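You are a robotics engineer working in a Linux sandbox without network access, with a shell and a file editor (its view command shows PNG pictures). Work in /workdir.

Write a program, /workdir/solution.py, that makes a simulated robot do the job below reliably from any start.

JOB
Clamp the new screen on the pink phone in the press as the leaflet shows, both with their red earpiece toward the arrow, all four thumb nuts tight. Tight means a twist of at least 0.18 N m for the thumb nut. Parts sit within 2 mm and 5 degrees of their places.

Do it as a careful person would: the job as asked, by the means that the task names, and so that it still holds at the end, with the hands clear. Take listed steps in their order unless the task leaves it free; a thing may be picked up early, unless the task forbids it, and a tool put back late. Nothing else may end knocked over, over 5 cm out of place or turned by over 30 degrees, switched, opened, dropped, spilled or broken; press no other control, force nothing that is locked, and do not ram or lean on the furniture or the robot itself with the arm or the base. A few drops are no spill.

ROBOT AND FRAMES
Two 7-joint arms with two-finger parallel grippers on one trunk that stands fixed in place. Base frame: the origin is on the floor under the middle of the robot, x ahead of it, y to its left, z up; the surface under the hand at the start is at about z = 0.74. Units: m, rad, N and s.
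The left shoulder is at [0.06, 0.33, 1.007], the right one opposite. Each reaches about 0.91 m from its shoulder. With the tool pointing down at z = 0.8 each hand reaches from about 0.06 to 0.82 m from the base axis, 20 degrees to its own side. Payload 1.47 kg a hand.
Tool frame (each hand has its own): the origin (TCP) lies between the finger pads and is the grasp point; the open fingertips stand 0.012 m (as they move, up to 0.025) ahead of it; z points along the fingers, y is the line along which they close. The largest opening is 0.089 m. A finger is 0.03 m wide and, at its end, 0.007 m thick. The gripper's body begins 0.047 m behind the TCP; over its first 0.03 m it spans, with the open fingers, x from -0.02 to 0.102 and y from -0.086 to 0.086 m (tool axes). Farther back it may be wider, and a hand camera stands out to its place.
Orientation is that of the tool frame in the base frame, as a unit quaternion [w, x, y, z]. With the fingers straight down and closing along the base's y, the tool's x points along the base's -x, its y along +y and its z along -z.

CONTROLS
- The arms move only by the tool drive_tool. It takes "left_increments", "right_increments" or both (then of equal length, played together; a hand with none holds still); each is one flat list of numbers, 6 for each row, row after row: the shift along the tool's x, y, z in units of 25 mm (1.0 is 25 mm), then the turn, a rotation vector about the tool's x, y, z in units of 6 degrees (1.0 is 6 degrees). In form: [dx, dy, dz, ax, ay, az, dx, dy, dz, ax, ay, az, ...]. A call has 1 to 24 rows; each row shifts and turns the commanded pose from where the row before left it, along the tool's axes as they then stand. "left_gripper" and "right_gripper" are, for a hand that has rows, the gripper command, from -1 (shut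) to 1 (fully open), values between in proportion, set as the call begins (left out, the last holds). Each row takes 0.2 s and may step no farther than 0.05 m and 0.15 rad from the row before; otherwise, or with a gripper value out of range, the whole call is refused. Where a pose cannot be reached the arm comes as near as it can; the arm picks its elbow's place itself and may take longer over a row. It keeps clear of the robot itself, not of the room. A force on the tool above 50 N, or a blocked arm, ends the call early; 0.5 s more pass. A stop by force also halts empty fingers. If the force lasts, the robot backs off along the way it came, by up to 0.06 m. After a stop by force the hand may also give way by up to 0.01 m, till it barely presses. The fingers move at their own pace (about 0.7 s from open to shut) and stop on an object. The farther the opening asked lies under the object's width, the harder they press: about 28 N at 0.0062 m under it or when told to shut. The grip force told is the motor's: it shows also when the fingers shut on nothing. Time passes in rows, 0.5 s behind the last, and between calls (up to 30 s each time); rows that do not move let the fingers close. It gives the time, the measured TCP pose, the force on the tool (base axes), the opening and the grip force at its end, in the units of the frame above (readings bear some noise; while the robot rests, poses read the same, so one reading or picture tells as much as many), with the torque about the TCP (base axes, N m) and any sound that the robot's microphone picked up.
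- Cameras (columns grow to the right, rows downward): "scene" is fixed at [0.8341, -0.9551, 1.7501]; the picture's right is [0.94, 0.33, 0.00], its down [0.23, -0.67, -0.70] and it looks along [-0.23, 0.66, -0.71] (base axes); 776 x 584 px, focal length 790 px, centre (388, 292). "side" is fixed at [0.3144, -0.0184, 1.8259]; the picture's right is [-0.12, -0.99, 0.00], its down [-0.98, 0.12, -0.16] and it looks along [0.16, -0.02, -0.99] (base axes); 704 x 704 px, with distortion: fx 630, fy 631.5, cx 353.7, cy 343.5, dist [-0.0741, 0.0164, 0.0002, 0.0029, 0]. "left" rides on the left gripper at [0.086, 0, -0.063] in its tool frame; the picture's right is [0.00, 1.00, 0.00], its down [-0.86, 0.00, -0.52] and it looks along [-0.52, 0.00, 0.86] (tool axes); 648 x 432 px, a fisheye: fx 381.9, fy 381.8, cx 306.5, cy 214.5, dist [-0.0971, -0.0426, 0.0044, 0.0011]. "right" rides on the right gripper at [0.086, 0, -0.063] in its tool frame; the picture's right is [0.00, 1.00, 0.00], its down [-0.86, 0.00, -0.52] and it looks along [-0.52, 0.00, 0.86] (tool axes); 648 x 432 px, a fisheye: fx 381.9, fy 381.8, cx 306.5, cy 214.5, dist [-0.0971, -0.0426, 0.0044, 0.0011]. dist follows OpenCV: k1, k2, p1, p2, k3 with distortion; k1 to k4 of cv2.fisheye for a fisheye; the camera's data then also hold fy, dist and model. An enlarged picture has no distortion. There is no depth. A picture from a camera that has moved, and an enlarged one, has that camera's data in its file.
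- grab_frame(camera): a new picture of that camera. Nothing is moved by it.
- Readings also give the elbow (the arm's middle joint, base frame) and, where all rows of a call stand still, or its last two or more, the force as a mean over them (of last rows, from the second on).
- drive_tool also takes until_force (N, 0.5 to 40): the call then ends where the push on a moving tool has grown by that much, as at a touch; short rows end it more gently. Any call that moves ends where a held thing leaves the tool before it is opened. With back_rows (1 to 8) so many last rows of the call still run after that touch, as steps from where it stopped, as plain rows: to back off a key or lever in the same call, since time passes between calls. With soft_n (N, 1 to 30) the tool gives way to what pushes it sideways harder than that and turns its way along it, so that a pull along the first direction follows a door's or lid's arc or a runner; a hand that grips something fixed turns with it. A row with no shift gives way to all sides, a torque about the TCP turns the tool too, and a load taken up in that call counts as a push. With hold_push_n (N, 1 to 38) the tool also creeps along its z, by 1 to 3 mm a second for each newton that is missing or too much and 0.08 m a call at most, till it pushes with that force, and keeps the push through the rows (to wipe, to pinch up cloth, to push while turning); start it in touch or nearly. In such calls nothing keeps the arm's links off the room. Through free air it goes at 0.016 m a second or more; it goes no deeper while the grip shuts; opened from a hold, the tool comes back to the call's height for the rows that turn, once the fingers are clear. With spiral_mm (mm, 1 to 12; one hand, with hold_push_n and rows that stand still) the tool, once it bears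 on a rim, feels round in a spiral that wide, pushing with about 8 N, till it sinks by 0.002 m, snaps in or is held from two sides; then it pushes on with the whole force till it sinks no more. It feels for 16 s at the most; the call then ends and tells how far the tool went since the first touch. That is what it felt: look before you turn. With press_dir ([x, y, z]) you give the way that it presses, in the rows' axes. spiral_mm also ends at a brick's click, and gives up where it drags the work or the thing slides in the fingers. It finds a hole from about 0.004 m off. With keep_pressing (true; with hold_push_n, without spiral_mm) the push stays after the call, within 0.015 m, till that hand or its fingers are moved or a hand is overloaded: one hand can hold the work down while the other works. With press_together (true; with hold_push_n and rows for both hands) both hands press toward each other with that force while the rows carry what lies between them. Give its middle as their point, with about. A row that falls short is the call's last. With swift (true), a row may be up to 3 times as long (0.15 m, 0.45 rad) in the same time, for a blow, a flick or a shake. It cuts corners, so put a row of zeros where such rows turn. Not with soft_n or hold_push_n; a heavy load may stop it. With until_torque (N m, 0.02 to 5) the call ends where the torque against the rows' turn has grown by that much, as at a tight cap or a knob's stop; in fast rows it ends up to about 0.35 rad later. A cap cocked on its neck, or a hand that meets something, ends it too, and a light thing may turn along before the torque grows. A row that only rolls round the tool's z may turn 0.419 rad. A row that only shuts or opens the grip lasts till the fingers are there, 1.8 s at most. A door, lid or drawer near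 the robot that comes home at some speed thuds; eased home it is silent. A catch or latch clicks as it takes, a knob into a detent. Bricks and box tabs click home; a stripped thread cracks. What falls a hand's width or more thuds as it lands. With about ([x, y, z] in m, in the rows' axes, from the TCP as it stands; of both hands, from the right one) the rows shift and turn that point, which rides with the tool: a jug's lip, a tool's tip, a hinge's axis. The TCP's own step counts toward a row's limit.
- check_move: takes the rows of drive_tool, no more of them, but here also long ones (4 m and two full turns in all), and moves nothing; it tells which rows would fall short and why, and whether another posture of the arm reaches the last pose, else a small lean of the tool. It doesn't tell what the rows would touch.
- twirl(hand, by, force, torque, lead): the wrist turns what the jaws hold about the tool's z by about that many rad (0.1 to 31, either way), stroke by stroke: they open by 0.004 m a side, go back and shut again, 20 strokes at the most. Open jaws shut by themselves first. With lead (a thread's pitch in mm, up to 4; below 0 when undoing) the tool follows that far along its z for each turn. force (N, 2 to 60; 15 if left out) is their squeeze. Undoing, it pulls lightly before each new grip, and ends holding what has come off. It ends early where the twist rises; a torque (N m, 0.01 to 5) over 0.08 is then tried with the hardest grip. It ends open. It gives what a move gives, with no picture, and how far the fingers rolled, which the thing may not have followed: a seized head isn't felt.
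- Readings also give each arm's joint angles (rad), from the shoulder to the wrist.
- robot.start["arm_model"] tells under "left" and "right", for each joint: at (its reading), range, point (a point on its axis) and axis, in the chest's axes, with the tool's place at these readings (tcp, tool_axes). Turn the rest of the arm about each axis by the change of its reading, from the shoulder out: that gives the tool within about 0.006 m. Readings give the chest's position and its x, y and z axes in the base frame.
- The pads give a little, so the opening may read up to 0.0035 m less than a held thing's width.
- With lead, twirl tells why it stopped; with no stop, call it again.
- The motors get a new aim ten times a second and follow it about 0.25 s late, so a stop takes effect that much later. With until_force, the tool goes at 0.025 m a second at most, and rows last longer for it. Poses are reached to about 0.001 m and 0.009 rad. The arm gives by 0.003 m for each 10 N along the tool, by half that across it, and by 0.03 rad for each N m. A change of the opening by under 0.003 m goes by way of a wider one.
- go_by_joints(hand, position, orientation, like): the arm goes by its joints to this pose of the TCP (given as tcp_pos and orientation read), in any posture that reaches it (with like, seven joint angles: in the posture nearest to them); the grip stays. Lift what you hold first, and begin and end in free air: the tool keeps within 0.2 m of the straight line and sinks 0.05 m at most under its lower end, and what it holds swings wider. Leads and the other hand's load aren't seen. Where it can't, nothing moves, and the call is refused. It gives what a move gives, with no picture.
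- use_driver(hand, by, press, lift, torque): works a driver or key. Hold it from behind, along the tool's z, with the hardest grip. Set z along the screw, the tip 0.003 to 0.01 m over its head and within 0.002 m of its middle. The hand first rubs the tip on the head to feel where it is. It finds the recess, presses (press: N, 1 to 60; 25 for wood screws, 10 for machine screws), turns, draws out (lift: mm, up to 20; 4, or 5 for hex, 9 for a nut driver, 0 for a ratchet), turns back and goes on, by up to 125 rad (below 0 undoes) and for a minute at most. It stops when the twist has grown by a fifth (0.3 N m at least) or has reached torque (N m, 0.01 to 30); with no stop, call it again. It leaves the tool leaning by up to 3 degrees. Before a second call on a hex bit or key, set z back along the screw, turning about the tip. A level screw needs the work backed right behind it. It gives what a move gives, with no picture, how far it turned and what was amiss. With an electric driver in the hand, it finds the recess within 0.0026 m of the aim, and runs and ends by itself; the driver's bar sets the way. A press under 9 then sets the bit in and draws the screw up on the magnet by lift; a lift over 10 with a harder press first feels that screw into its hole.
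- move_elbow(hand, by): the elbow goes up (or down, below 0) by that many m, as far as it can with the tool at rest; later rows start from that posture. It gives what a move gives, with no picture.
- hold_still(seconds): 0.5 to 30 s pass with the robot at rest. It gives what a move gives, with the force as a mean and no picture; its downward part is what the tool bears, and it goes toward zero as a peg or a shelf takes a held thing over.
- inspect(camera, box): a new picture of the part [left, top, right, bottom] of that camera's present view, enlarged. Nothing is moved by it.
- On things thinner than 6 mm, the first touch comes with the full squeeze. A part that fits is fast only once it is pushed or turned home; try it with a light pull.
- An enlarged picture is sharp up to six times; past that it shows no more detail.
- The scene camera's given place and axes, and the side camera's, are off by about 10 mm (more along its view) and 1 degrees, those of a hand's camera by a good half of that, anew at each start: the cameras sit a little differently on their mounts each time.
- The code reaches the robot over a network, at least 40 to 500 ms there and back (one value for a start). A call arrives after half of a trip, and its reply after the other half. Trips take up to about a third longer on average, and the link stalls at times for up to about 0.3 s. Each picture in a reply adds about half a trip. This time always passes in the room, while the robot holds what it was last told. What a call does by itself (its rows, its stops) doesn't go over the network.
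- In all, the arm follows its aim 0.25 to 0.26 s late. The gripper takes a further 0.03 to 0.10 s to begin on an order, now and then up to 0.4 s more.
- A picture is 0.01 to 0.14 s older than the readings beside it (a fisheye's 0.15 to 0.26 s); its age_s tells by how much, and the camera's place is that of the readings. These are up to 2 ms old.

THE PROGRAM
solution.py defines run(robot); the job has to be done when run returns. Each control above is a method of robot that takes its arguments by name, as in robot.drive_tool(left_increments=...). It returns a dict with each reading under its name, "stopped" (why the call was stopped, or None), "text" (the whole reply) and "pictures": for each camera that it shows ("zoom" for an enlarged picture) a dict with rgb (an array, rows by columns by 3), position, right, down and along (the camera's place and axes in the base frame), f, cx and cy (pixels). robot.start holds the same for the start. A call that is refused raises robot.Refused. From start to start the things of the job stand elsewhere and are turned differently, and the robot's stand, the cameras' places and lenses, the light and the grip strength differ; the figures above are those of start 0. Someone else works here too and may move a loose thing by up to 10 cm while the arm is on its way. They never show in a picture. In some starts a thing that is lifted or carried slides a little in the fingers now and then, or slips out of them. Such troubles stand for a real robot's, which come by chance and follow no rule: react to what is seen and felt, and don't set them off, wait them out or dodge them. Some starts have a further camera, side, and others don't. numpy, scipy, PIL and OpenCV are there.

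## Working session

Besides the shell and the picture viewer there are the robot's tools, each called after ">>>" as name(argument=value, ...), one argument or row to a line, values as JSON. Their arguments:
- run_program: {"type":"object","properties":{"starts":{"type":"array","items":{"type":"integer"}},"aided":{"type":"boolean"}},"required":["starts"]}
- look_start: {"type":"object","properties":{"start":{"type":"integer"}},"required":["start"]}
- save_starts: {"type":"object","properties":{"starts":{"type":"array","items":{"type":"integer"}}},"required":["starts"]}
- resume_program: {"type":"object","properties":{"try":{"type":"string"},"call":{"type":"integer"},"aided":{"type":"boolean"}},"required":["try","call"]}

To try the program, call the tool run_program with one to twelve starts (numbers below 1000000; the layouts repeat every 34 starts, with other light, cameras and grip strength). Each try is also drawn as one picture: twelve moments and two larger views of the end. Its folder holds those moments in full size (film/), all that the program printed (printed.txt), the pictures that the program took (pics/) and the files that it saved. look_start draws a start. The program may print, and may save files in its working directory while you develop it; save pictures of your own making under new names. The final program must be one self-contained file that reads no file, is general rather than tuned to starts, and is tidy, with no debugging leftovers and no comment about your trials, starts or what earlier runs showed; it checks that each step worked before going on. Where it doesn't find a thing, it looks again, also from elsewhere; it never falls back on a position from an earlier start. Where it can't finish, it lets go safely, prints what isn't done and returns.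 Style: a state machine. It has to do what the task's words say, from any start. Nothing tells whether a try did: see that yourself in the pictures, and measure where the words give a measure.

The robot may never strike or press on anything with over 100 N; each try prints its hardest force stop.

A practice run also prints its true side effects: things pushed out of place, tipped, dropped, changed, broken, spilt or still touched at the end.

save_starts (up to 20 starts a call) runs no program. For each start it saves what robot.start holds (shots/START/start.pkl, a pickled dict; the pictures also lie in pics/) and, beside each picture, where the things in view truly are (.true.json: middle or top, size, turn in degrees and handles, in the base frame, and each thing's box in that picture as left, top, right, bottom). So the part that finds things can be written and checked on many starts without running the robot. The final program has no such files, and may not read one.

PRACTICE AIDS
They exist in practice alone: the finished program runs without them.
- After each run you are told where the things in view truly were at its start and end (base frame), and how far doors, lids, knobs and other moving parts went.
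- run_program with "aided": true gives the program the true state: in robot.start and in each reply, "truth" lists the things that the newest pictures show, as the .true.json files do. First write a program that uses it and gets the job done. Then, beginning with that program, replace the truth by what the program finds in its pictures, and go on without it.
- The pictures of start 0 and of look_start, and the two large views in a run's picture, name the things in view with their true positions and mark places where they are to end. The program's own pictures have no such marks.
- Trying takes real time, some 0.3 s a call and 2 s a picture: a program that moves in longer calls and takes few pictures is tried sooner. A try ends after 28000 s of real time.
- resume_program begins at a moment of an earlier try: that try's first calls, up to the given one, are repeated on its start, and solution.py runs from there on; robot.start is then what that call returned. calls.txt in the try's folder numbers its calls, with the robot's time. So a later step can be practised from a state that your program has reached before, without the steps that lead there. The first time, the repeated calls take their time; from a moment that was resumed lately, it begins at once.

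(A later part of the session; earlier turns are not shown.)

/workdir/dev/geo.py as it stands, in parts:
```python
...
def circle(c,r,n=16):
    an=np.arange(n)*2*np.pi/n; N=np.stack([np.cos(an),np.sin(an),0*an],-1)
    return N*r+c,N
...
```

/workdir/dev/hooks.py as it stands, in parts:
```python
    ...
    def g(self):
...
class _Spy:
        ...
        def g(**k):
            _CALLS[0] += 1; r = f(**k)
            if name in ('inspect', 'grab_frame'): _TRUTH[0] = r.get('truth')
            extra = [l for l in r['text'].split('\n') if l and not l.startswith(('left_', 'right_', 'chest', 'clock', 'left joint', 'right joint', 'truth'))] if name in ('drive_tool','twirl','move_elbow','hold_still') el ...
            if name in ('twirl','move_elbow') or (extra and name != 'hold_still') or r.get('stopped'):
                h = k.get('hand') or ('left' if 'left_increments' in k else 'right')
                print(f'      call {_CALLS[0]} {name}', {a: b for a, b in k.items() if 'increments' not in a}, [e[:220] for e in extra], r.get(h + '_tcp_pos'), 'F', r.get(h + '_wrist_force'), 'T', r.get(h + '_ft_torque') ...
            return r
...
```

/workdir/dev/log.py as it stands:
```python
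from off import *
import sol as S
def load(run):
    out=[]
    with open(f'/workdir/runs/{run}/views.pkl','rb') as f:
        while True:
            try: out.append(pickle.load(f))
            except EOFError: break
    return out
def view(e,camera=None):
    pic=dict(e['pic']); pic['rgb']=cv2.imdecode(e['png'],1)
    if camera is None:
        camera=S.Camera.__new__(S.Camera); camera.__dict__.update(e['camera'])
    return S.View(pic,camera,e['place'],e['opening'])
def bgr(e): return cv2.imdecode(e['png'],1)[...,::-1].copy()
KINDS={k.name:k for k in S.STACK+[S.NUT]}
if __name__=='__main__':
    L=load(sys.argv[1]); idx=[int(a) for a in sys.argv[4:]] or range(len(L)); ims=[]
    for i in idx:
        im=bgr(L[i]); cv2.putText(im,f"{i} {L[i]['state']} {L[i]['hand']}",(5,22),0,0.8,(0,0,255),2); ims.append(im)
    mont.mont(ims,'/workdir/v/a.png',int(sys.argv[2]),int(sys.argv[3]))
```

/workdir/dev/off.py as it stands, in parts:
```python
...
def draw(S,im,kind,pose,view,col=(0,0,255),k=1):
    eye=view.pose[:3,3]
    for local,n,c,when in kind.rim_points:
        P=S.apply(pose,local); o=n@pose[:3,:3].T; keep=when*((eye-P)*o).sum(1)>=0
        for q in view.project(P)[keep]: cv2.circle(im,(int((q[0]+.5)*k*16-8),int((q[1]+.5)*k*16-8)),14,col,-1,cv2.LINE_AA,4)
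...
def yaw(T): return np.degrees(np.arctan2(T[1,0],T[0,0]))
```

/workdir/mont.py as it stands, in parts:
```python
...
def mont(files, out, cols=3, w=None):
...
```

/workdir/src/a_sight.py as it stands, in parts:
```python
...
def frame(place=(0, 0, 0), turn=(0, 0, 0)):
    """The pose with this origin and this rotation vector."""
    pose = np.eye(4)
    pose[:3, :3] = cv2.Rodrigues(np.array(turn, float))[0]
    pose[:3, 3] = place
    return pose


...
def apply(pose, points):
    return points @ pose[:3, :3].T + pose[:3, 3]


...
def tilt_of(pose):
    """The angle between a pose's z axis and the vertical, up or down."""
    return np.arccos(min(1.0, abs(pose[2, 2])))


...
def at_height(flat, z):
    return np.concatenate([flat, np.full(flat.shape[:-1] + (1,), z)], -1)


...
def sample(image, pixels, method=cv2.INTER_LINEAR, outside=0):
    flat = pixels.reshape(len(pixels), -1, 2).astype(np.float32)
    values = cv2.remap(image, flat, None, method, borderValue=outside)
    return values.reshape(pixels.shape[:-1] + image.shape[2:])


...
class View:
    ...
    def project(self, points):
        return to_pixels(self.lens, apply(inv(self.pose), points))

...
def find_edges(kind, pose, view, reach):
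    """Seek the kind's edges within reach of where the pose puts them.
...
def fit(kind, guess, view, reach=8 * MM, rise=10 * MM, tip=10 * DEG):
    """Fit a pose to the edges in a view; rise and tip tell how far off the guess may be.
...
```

View /workdir/v/a.png

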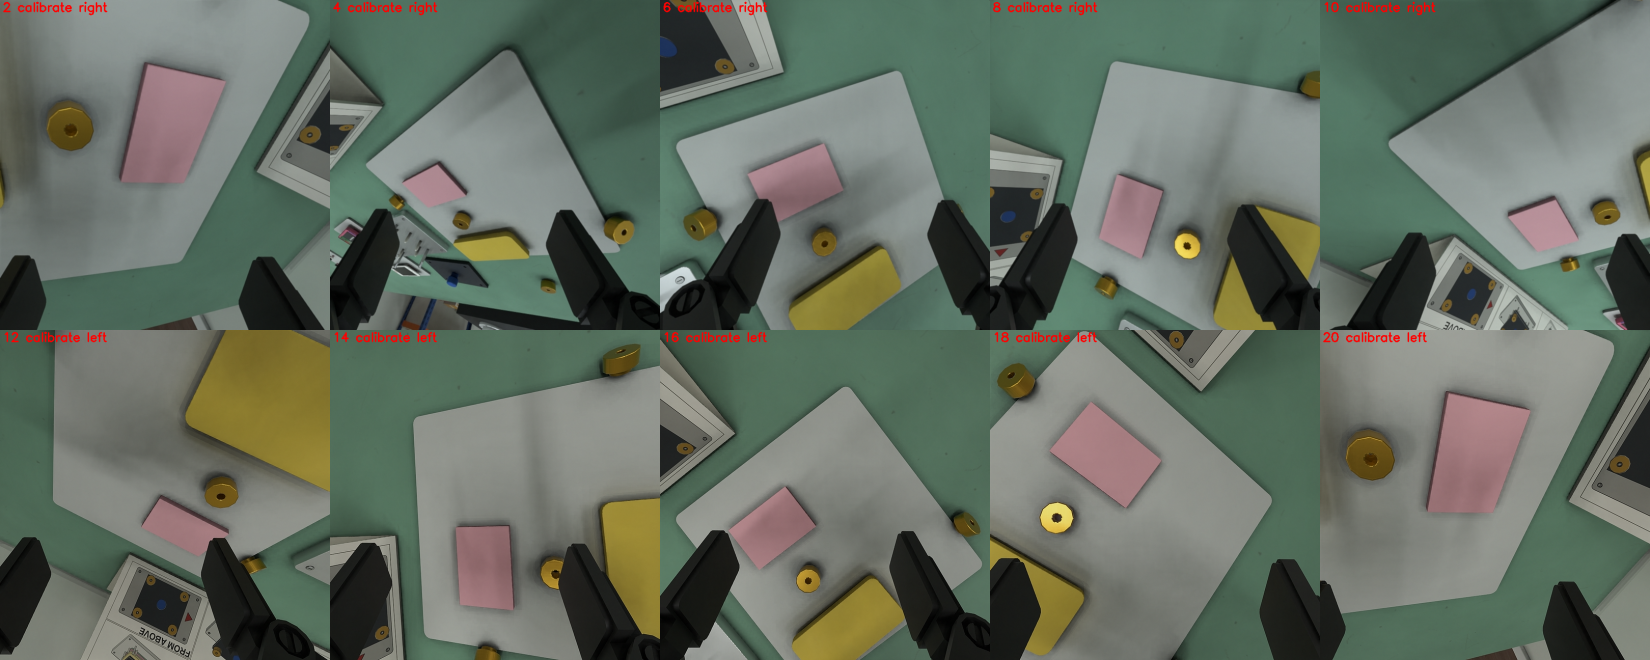

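```bash
cd /workdir/dev && cat > t_dims.py <<'E'
from log import *
import copy
from scipy.optimize import least_squares
def dims(kind,views,poses,free):
    obs=[]
    for v,p in zip(views,poses):
        for i,rim in enumerate(kind.rim_points):
            k=copy.copy(kind); k.rim_points=[rim]
            loc,px,n,_=S.find_edges(k,p,v,1.5e-3)
            idx=[np.argmin(np.linalg.norm(rim[0]-l,axis=1)) for l in loc]
            if len(idx): obs.append((v,i,loc,rim[1][idx],px,n))
    P0=poses[0]
    def res(x):
        P=P0@S.frame(x[:3],x[3:6]); q=dict(zip(free,x[6:])); r=[]
        for v,i,loc,N,px,n in obs:
            r.append(((v.project(S.apply(P,loc+move(kind,i,loc,N,q)))-px)*n).sum(1))
        return np.concatenate(r+[x/1000])
    x=np.zeros(6+len(free))
    for f in (3e-3,5e-4,1e-4): x=least_squares(res,x,loss='cauchy',f_scale=f,x_scale=1e-3).x
    P=P0@S.frame(x[:3],x[3:6])
    print(kind.name,P[:3,3]*1000,f'y{yaw(P):.2f} t{np.degrees(S.tilt_of(P)):.2f}',{k:round(v*1000,2) for k,v in zip(free,x[6:])},'med',round(np.median(np.abs(res(x)))*1000,3))
    return P
def move(kind,i,loc,N,q):
    d=np.zeros_like(loc); g=q.get
    last=len(kind.rim_points)-1
    if kind is S.NUT:
        if i in(0,1): d+=N*g('r',0); d[:,2]+=g('h',0)
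        if i==2: d+=N*g('hole',0); d[:,2]+=g('h',0)
        if i==3: d+=N*g('r',0)
        return d
    if i in (0,last):
        d[:,0]+=N[:,0]*g('ax',0); d[:,1]+=N[:,1]*g('ay',0)
        corner=np.abs(N[:,0]*N[:,1])*2; d+=N*(corner*g('c',0))[:,None]
        if i==0: d[:,2]+=g('h',0)
    else:
        d[:,0]+=np.where(N[:,0]>.5,g(f'{i}x1',0),0)+np.where(N[:,0]<-.5,g(f'{i}x0',0),0); d[:,1]+=N[:,1]*g(f'{i}y',0); d[:,2]+=g(f'{i}z',0)
    return d
for run in sys.argv[1:]:
    L=load(run)
    for name,kind in KINDS.items():
        E=[e for e in L if e['kind']==name and e['state']=='find' and 'model' not in e['pic']]
        if len(E)<3: continue
        V=[view(e) for e in E]
        poses=[S.fit(kind,e['pose'],v)[0] for e,v in zip(E,V)]
        if kind is S.NUT: V=V[:5 if '0' in run[-1] else 3]; free=['r','h','hole']
        elif kind is S.PHONE: free=['ax','ay','c','h']+[f'{i}{k}' for i in (1,2,3) for k in ('x0','x1','y','z')]
        elif kind is S.SCREEN: free=['1x0','1x1','1y','2x0','2x1','2y','2z','ax','ay']
        else: free=['ax','ay','c','h']
        dims(kind,V,poses,free)
E
python3 t_dims.py 010_start0 010_start2; python3 - <<'E'
from log import *
L=load('010_start0'); ims=[]
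for i in (25,28,30,41,45,46,47,48,49,50,51,52):
    e=L[i]; v=view(e); k=KINDS[e['kind']]; p,sh=S.fit(k,e['pose'],v); im=bgr(e); draw(S,im,k,p,v); ims.append(im)
mont.mont(ims,'/workdir/v/a.png',4,480)
E
```

```text
green silicone pad [545.29 295.31 753.8 ] y98.32 t0.17 {'ax': np.float64(-0.14), 'ay': np.float64(-0.1), 'c': np.float64(0.16), 'h': np.float64(-1.26)} med 0.076
pink phone [635.95 310.74 753.06] y103.57 t0.08 {'ax': np.float64(-0.19), 'ay': np.float64(-0.12), 'c': np.float64(0.07), 'h': np.float64(-0.79), '1x0': np.float64(0.71), '1x1': np.float64(0.67), '1y': np.float64(0.41), '1z': np.float64(-0.7), '2x0': np.float64(0.24), '2x1': np.float64(0.51), '2y': np.float64(0.22), '2z': np.float64(-0.42), '3x0': np.float64(0.87), '3x1': np.float64(0.81), '3y': np.float64(0.25), '3z': np.float64(-0.69)} med 0.064
new screen [454.52 279.72 753.03] y98.24 t0.02 {'1x0': np.float64(0.17), '1x1': np.float64(-0.12), '1y': np.float64(-0.1), '2x0': np.float64(-0.25), '2x1': np.float64(-0.61), '2y': np.float64(-0.11), '2z': np.float64(-0.02), 'ax': np.float64(-0.07), 'ay': np.float64(-0.2)} med 0.038
yellow foam pad [ 514.93 -185.1   752.8 ] y92.30 t0.10 {'ax': np.float64(-0.28), 'ay': np.float64(-0.24), 'c': np.float64(0.15), 'h': np.float64(-0.17)} med 0.054
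pressure plate [ 639.68 -377.89  742.51] y18.26 t4.37 {'ax': np.float64(-0.1), 'ay': np.float64(0.3), 'c': np.float64(0.0), 'h': np.float64(2.83)} med 0.125
thumb nut [440.78  36.03 744.3 ] y-8.85 t1.41 {'r': np.float64(-0.25), 'h': np.float64(-3.99), 'hole': np.float64(-0.22)} med 0.174
green silicone pad [568.89 324.06 754.02] y118.25 t0.08 {'ax': np.float64(-0.05), 'ay': np.float64(0.03), 'c': np.float64(0.05), 'h': np.float64(-1.59)} med 0.058
pink phone [648.73 369.61 753.82] y123.54 t0.15 {'ax': np.float64(0.04), 'ay': np.float64(0.09), 'c': np.float64(-0.1), 'h': np.float64(-1.81), '1x0': np.float64(0.72), '1x1': np.float64(0.58), '1y': np.float64(0.32), '1z': np.float64(-1.79), '2x0': np.float64(0.4), '2x1': np.float64(0.53), '2y': np.float64(0.24), '2z': np.float64(-1.38), '3x0': np.float64(0.95), '3x1': np.float64(0.91), '3y': np.float64(0.28), '3z': np.float64(-1.62)} med 0.07
new screen [489.06 278.37 752.98] y118.21 t0.08 {'1x0': np.float64(0.18), '1x1': np.float64(-0.15), '1y': np.float64(-0.15), '2x0': np.float64(-0.21), '2x1': np.float64(-0.65), '2y': np.float64(-0.14), '2z': np.float64(-0.0), 'ax': np.float64(-0.19), 'ay': np.float64(-0.27)} med 0.035
yellow foam pad [ 565.11 -135.13  754.08] y92.18 t0.03 {'ax': np.float64(-0.31), 'ay': np.float64(-0.23), 'c': np.float64(0.05), 'h': np.float64(-1.43)} med 0.099
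thumb nut [ 436.45 -116.44  744.74] y-14.94 t1.23 {'r': np.float64(-0.2), 'h': np.float64(-4.38), 'hole': np.float64(-0.19)} med 0.139
```

View /workdir/v/a.png

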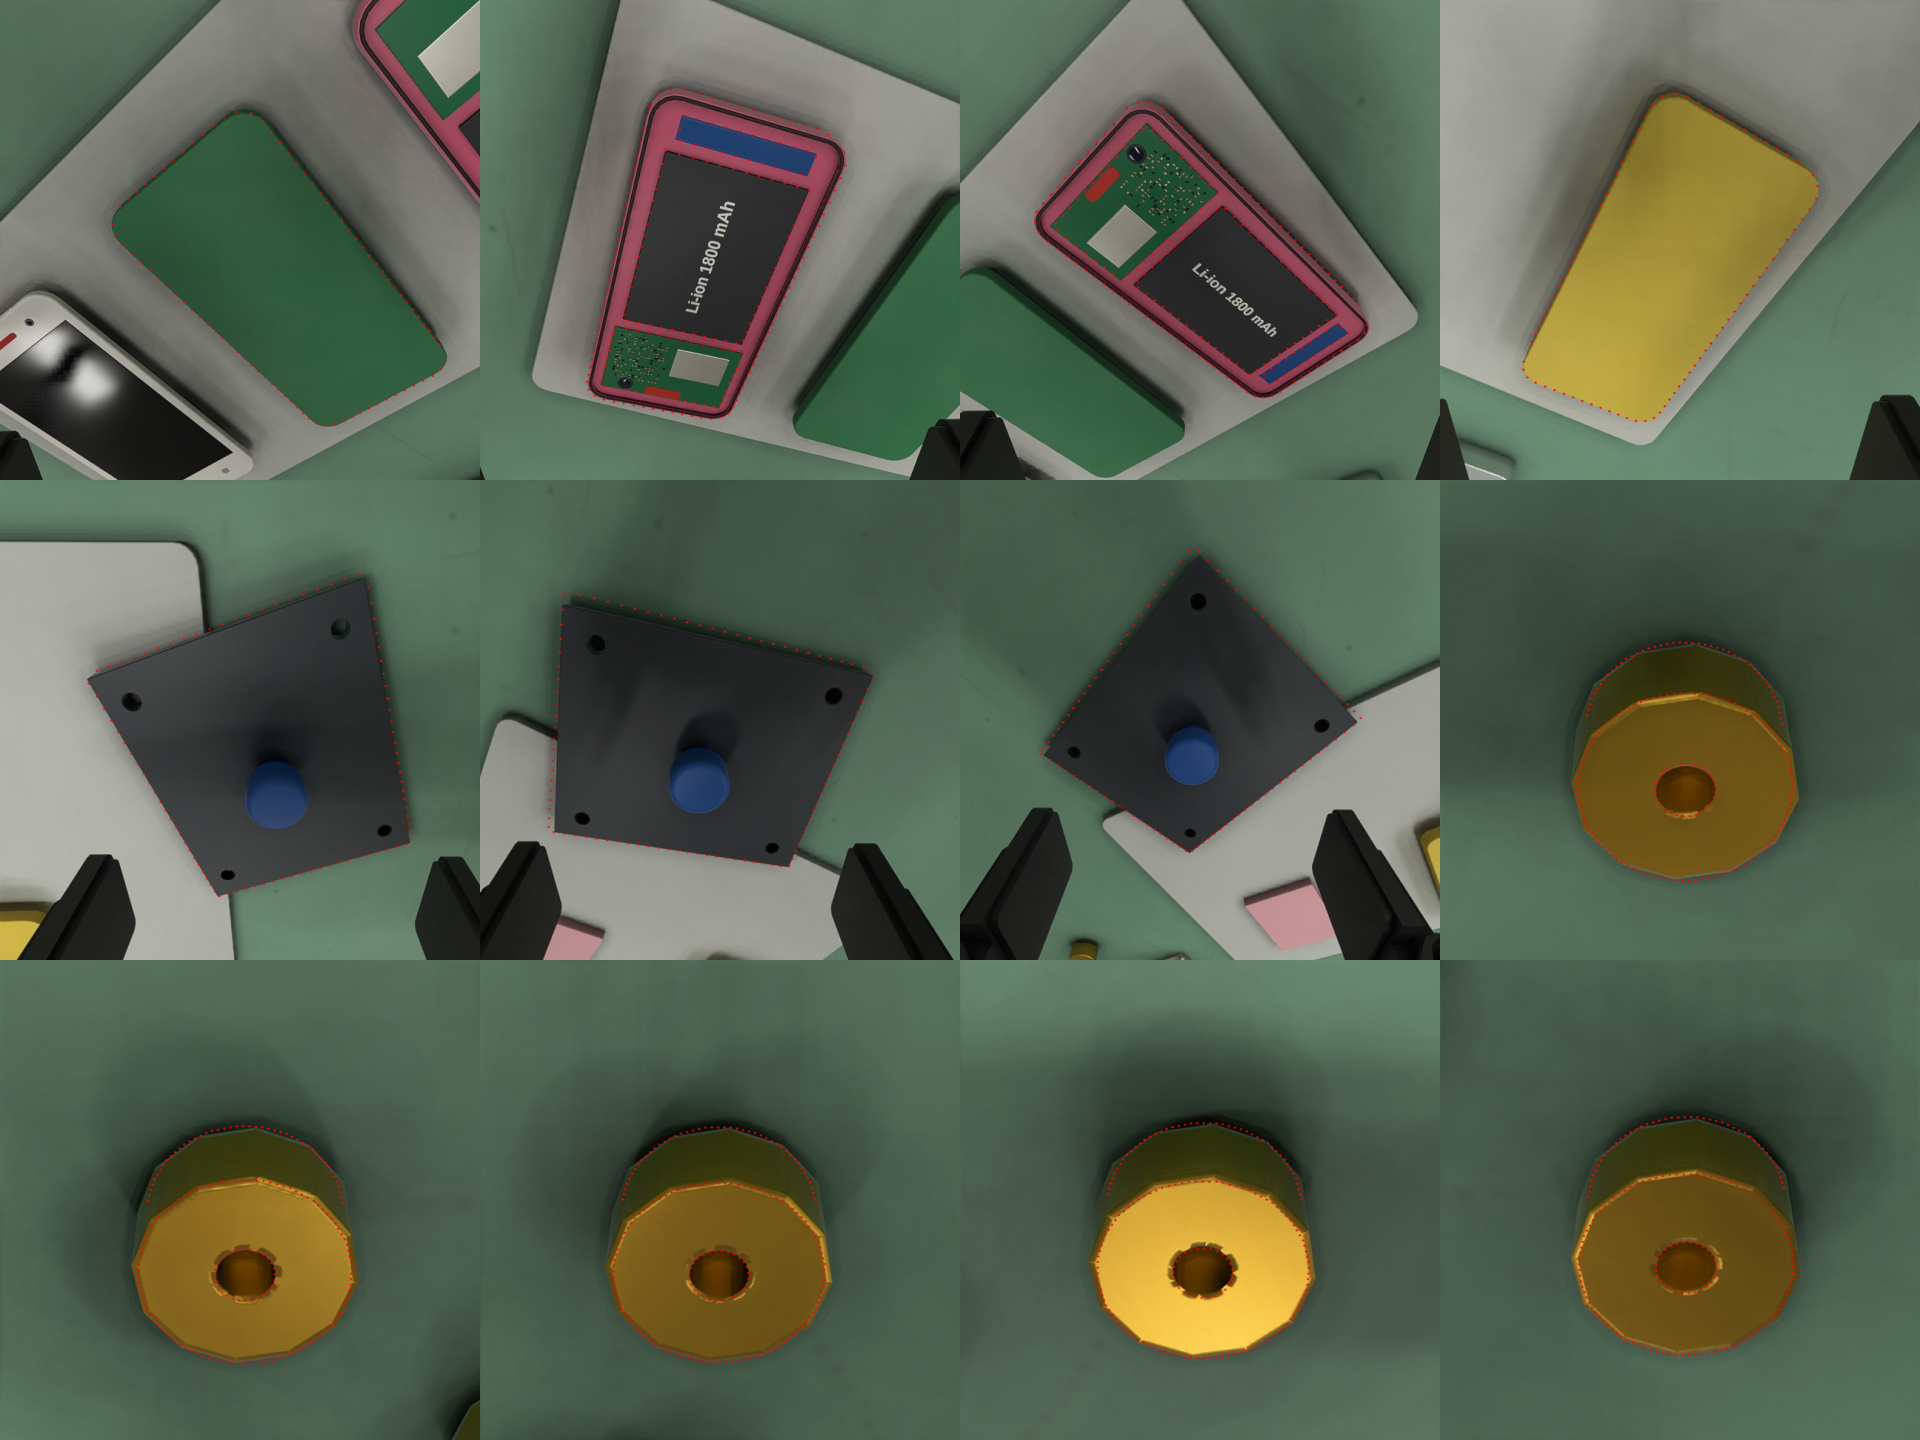

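```bash
cd /workdir/dev && python3 - <<'E'
from log import *
L=load('010_start0'); ims=[]
print([t for t in L[48]['truth'] if 'nut' in t['name']][:1],[t for t in L[45]['truth'] if 'plate' in t['name']])
g=np.stack(np.meshgrid(np.arange(-200,200),np.arange(-200,200)),-1)*0.1e-3+[0.4408,0.036]
for z in (0.7549,0.7399):
  for i in (48,49,50,51,52):
    e=L[i]; v=view(e)
    im=S.sample(bgr(e),v.project(S.at_height(g,z)))
    im=np.clip(im.astype(float)*1.5,0,255).astype(np.uint8)
    for r in (35,120,130): cv2.circle(im,(200,200),r,(255,0,255),1)
    ims.append(im)
mont.mont(ims,'/workdir/v/a.png',5,400)
E
```

```text
[{'name': 'thumb nut', 'centre': [0.373, -0.244, 0.747], 'size': [0.026, 0.026, 0.015], 'yaw': 63.0, 'tilt': 0, 'foot_top_z': [0.74, 0.755]}] [{'name': 'pressure plate', 'centre': [0.639, -0.378, 0.761], 'size': [0.132, 0.112, 0.034], 'yaw': -162.0, 'tilt': 3, 'foot_top_z': [0.74, 0.783]}]
```

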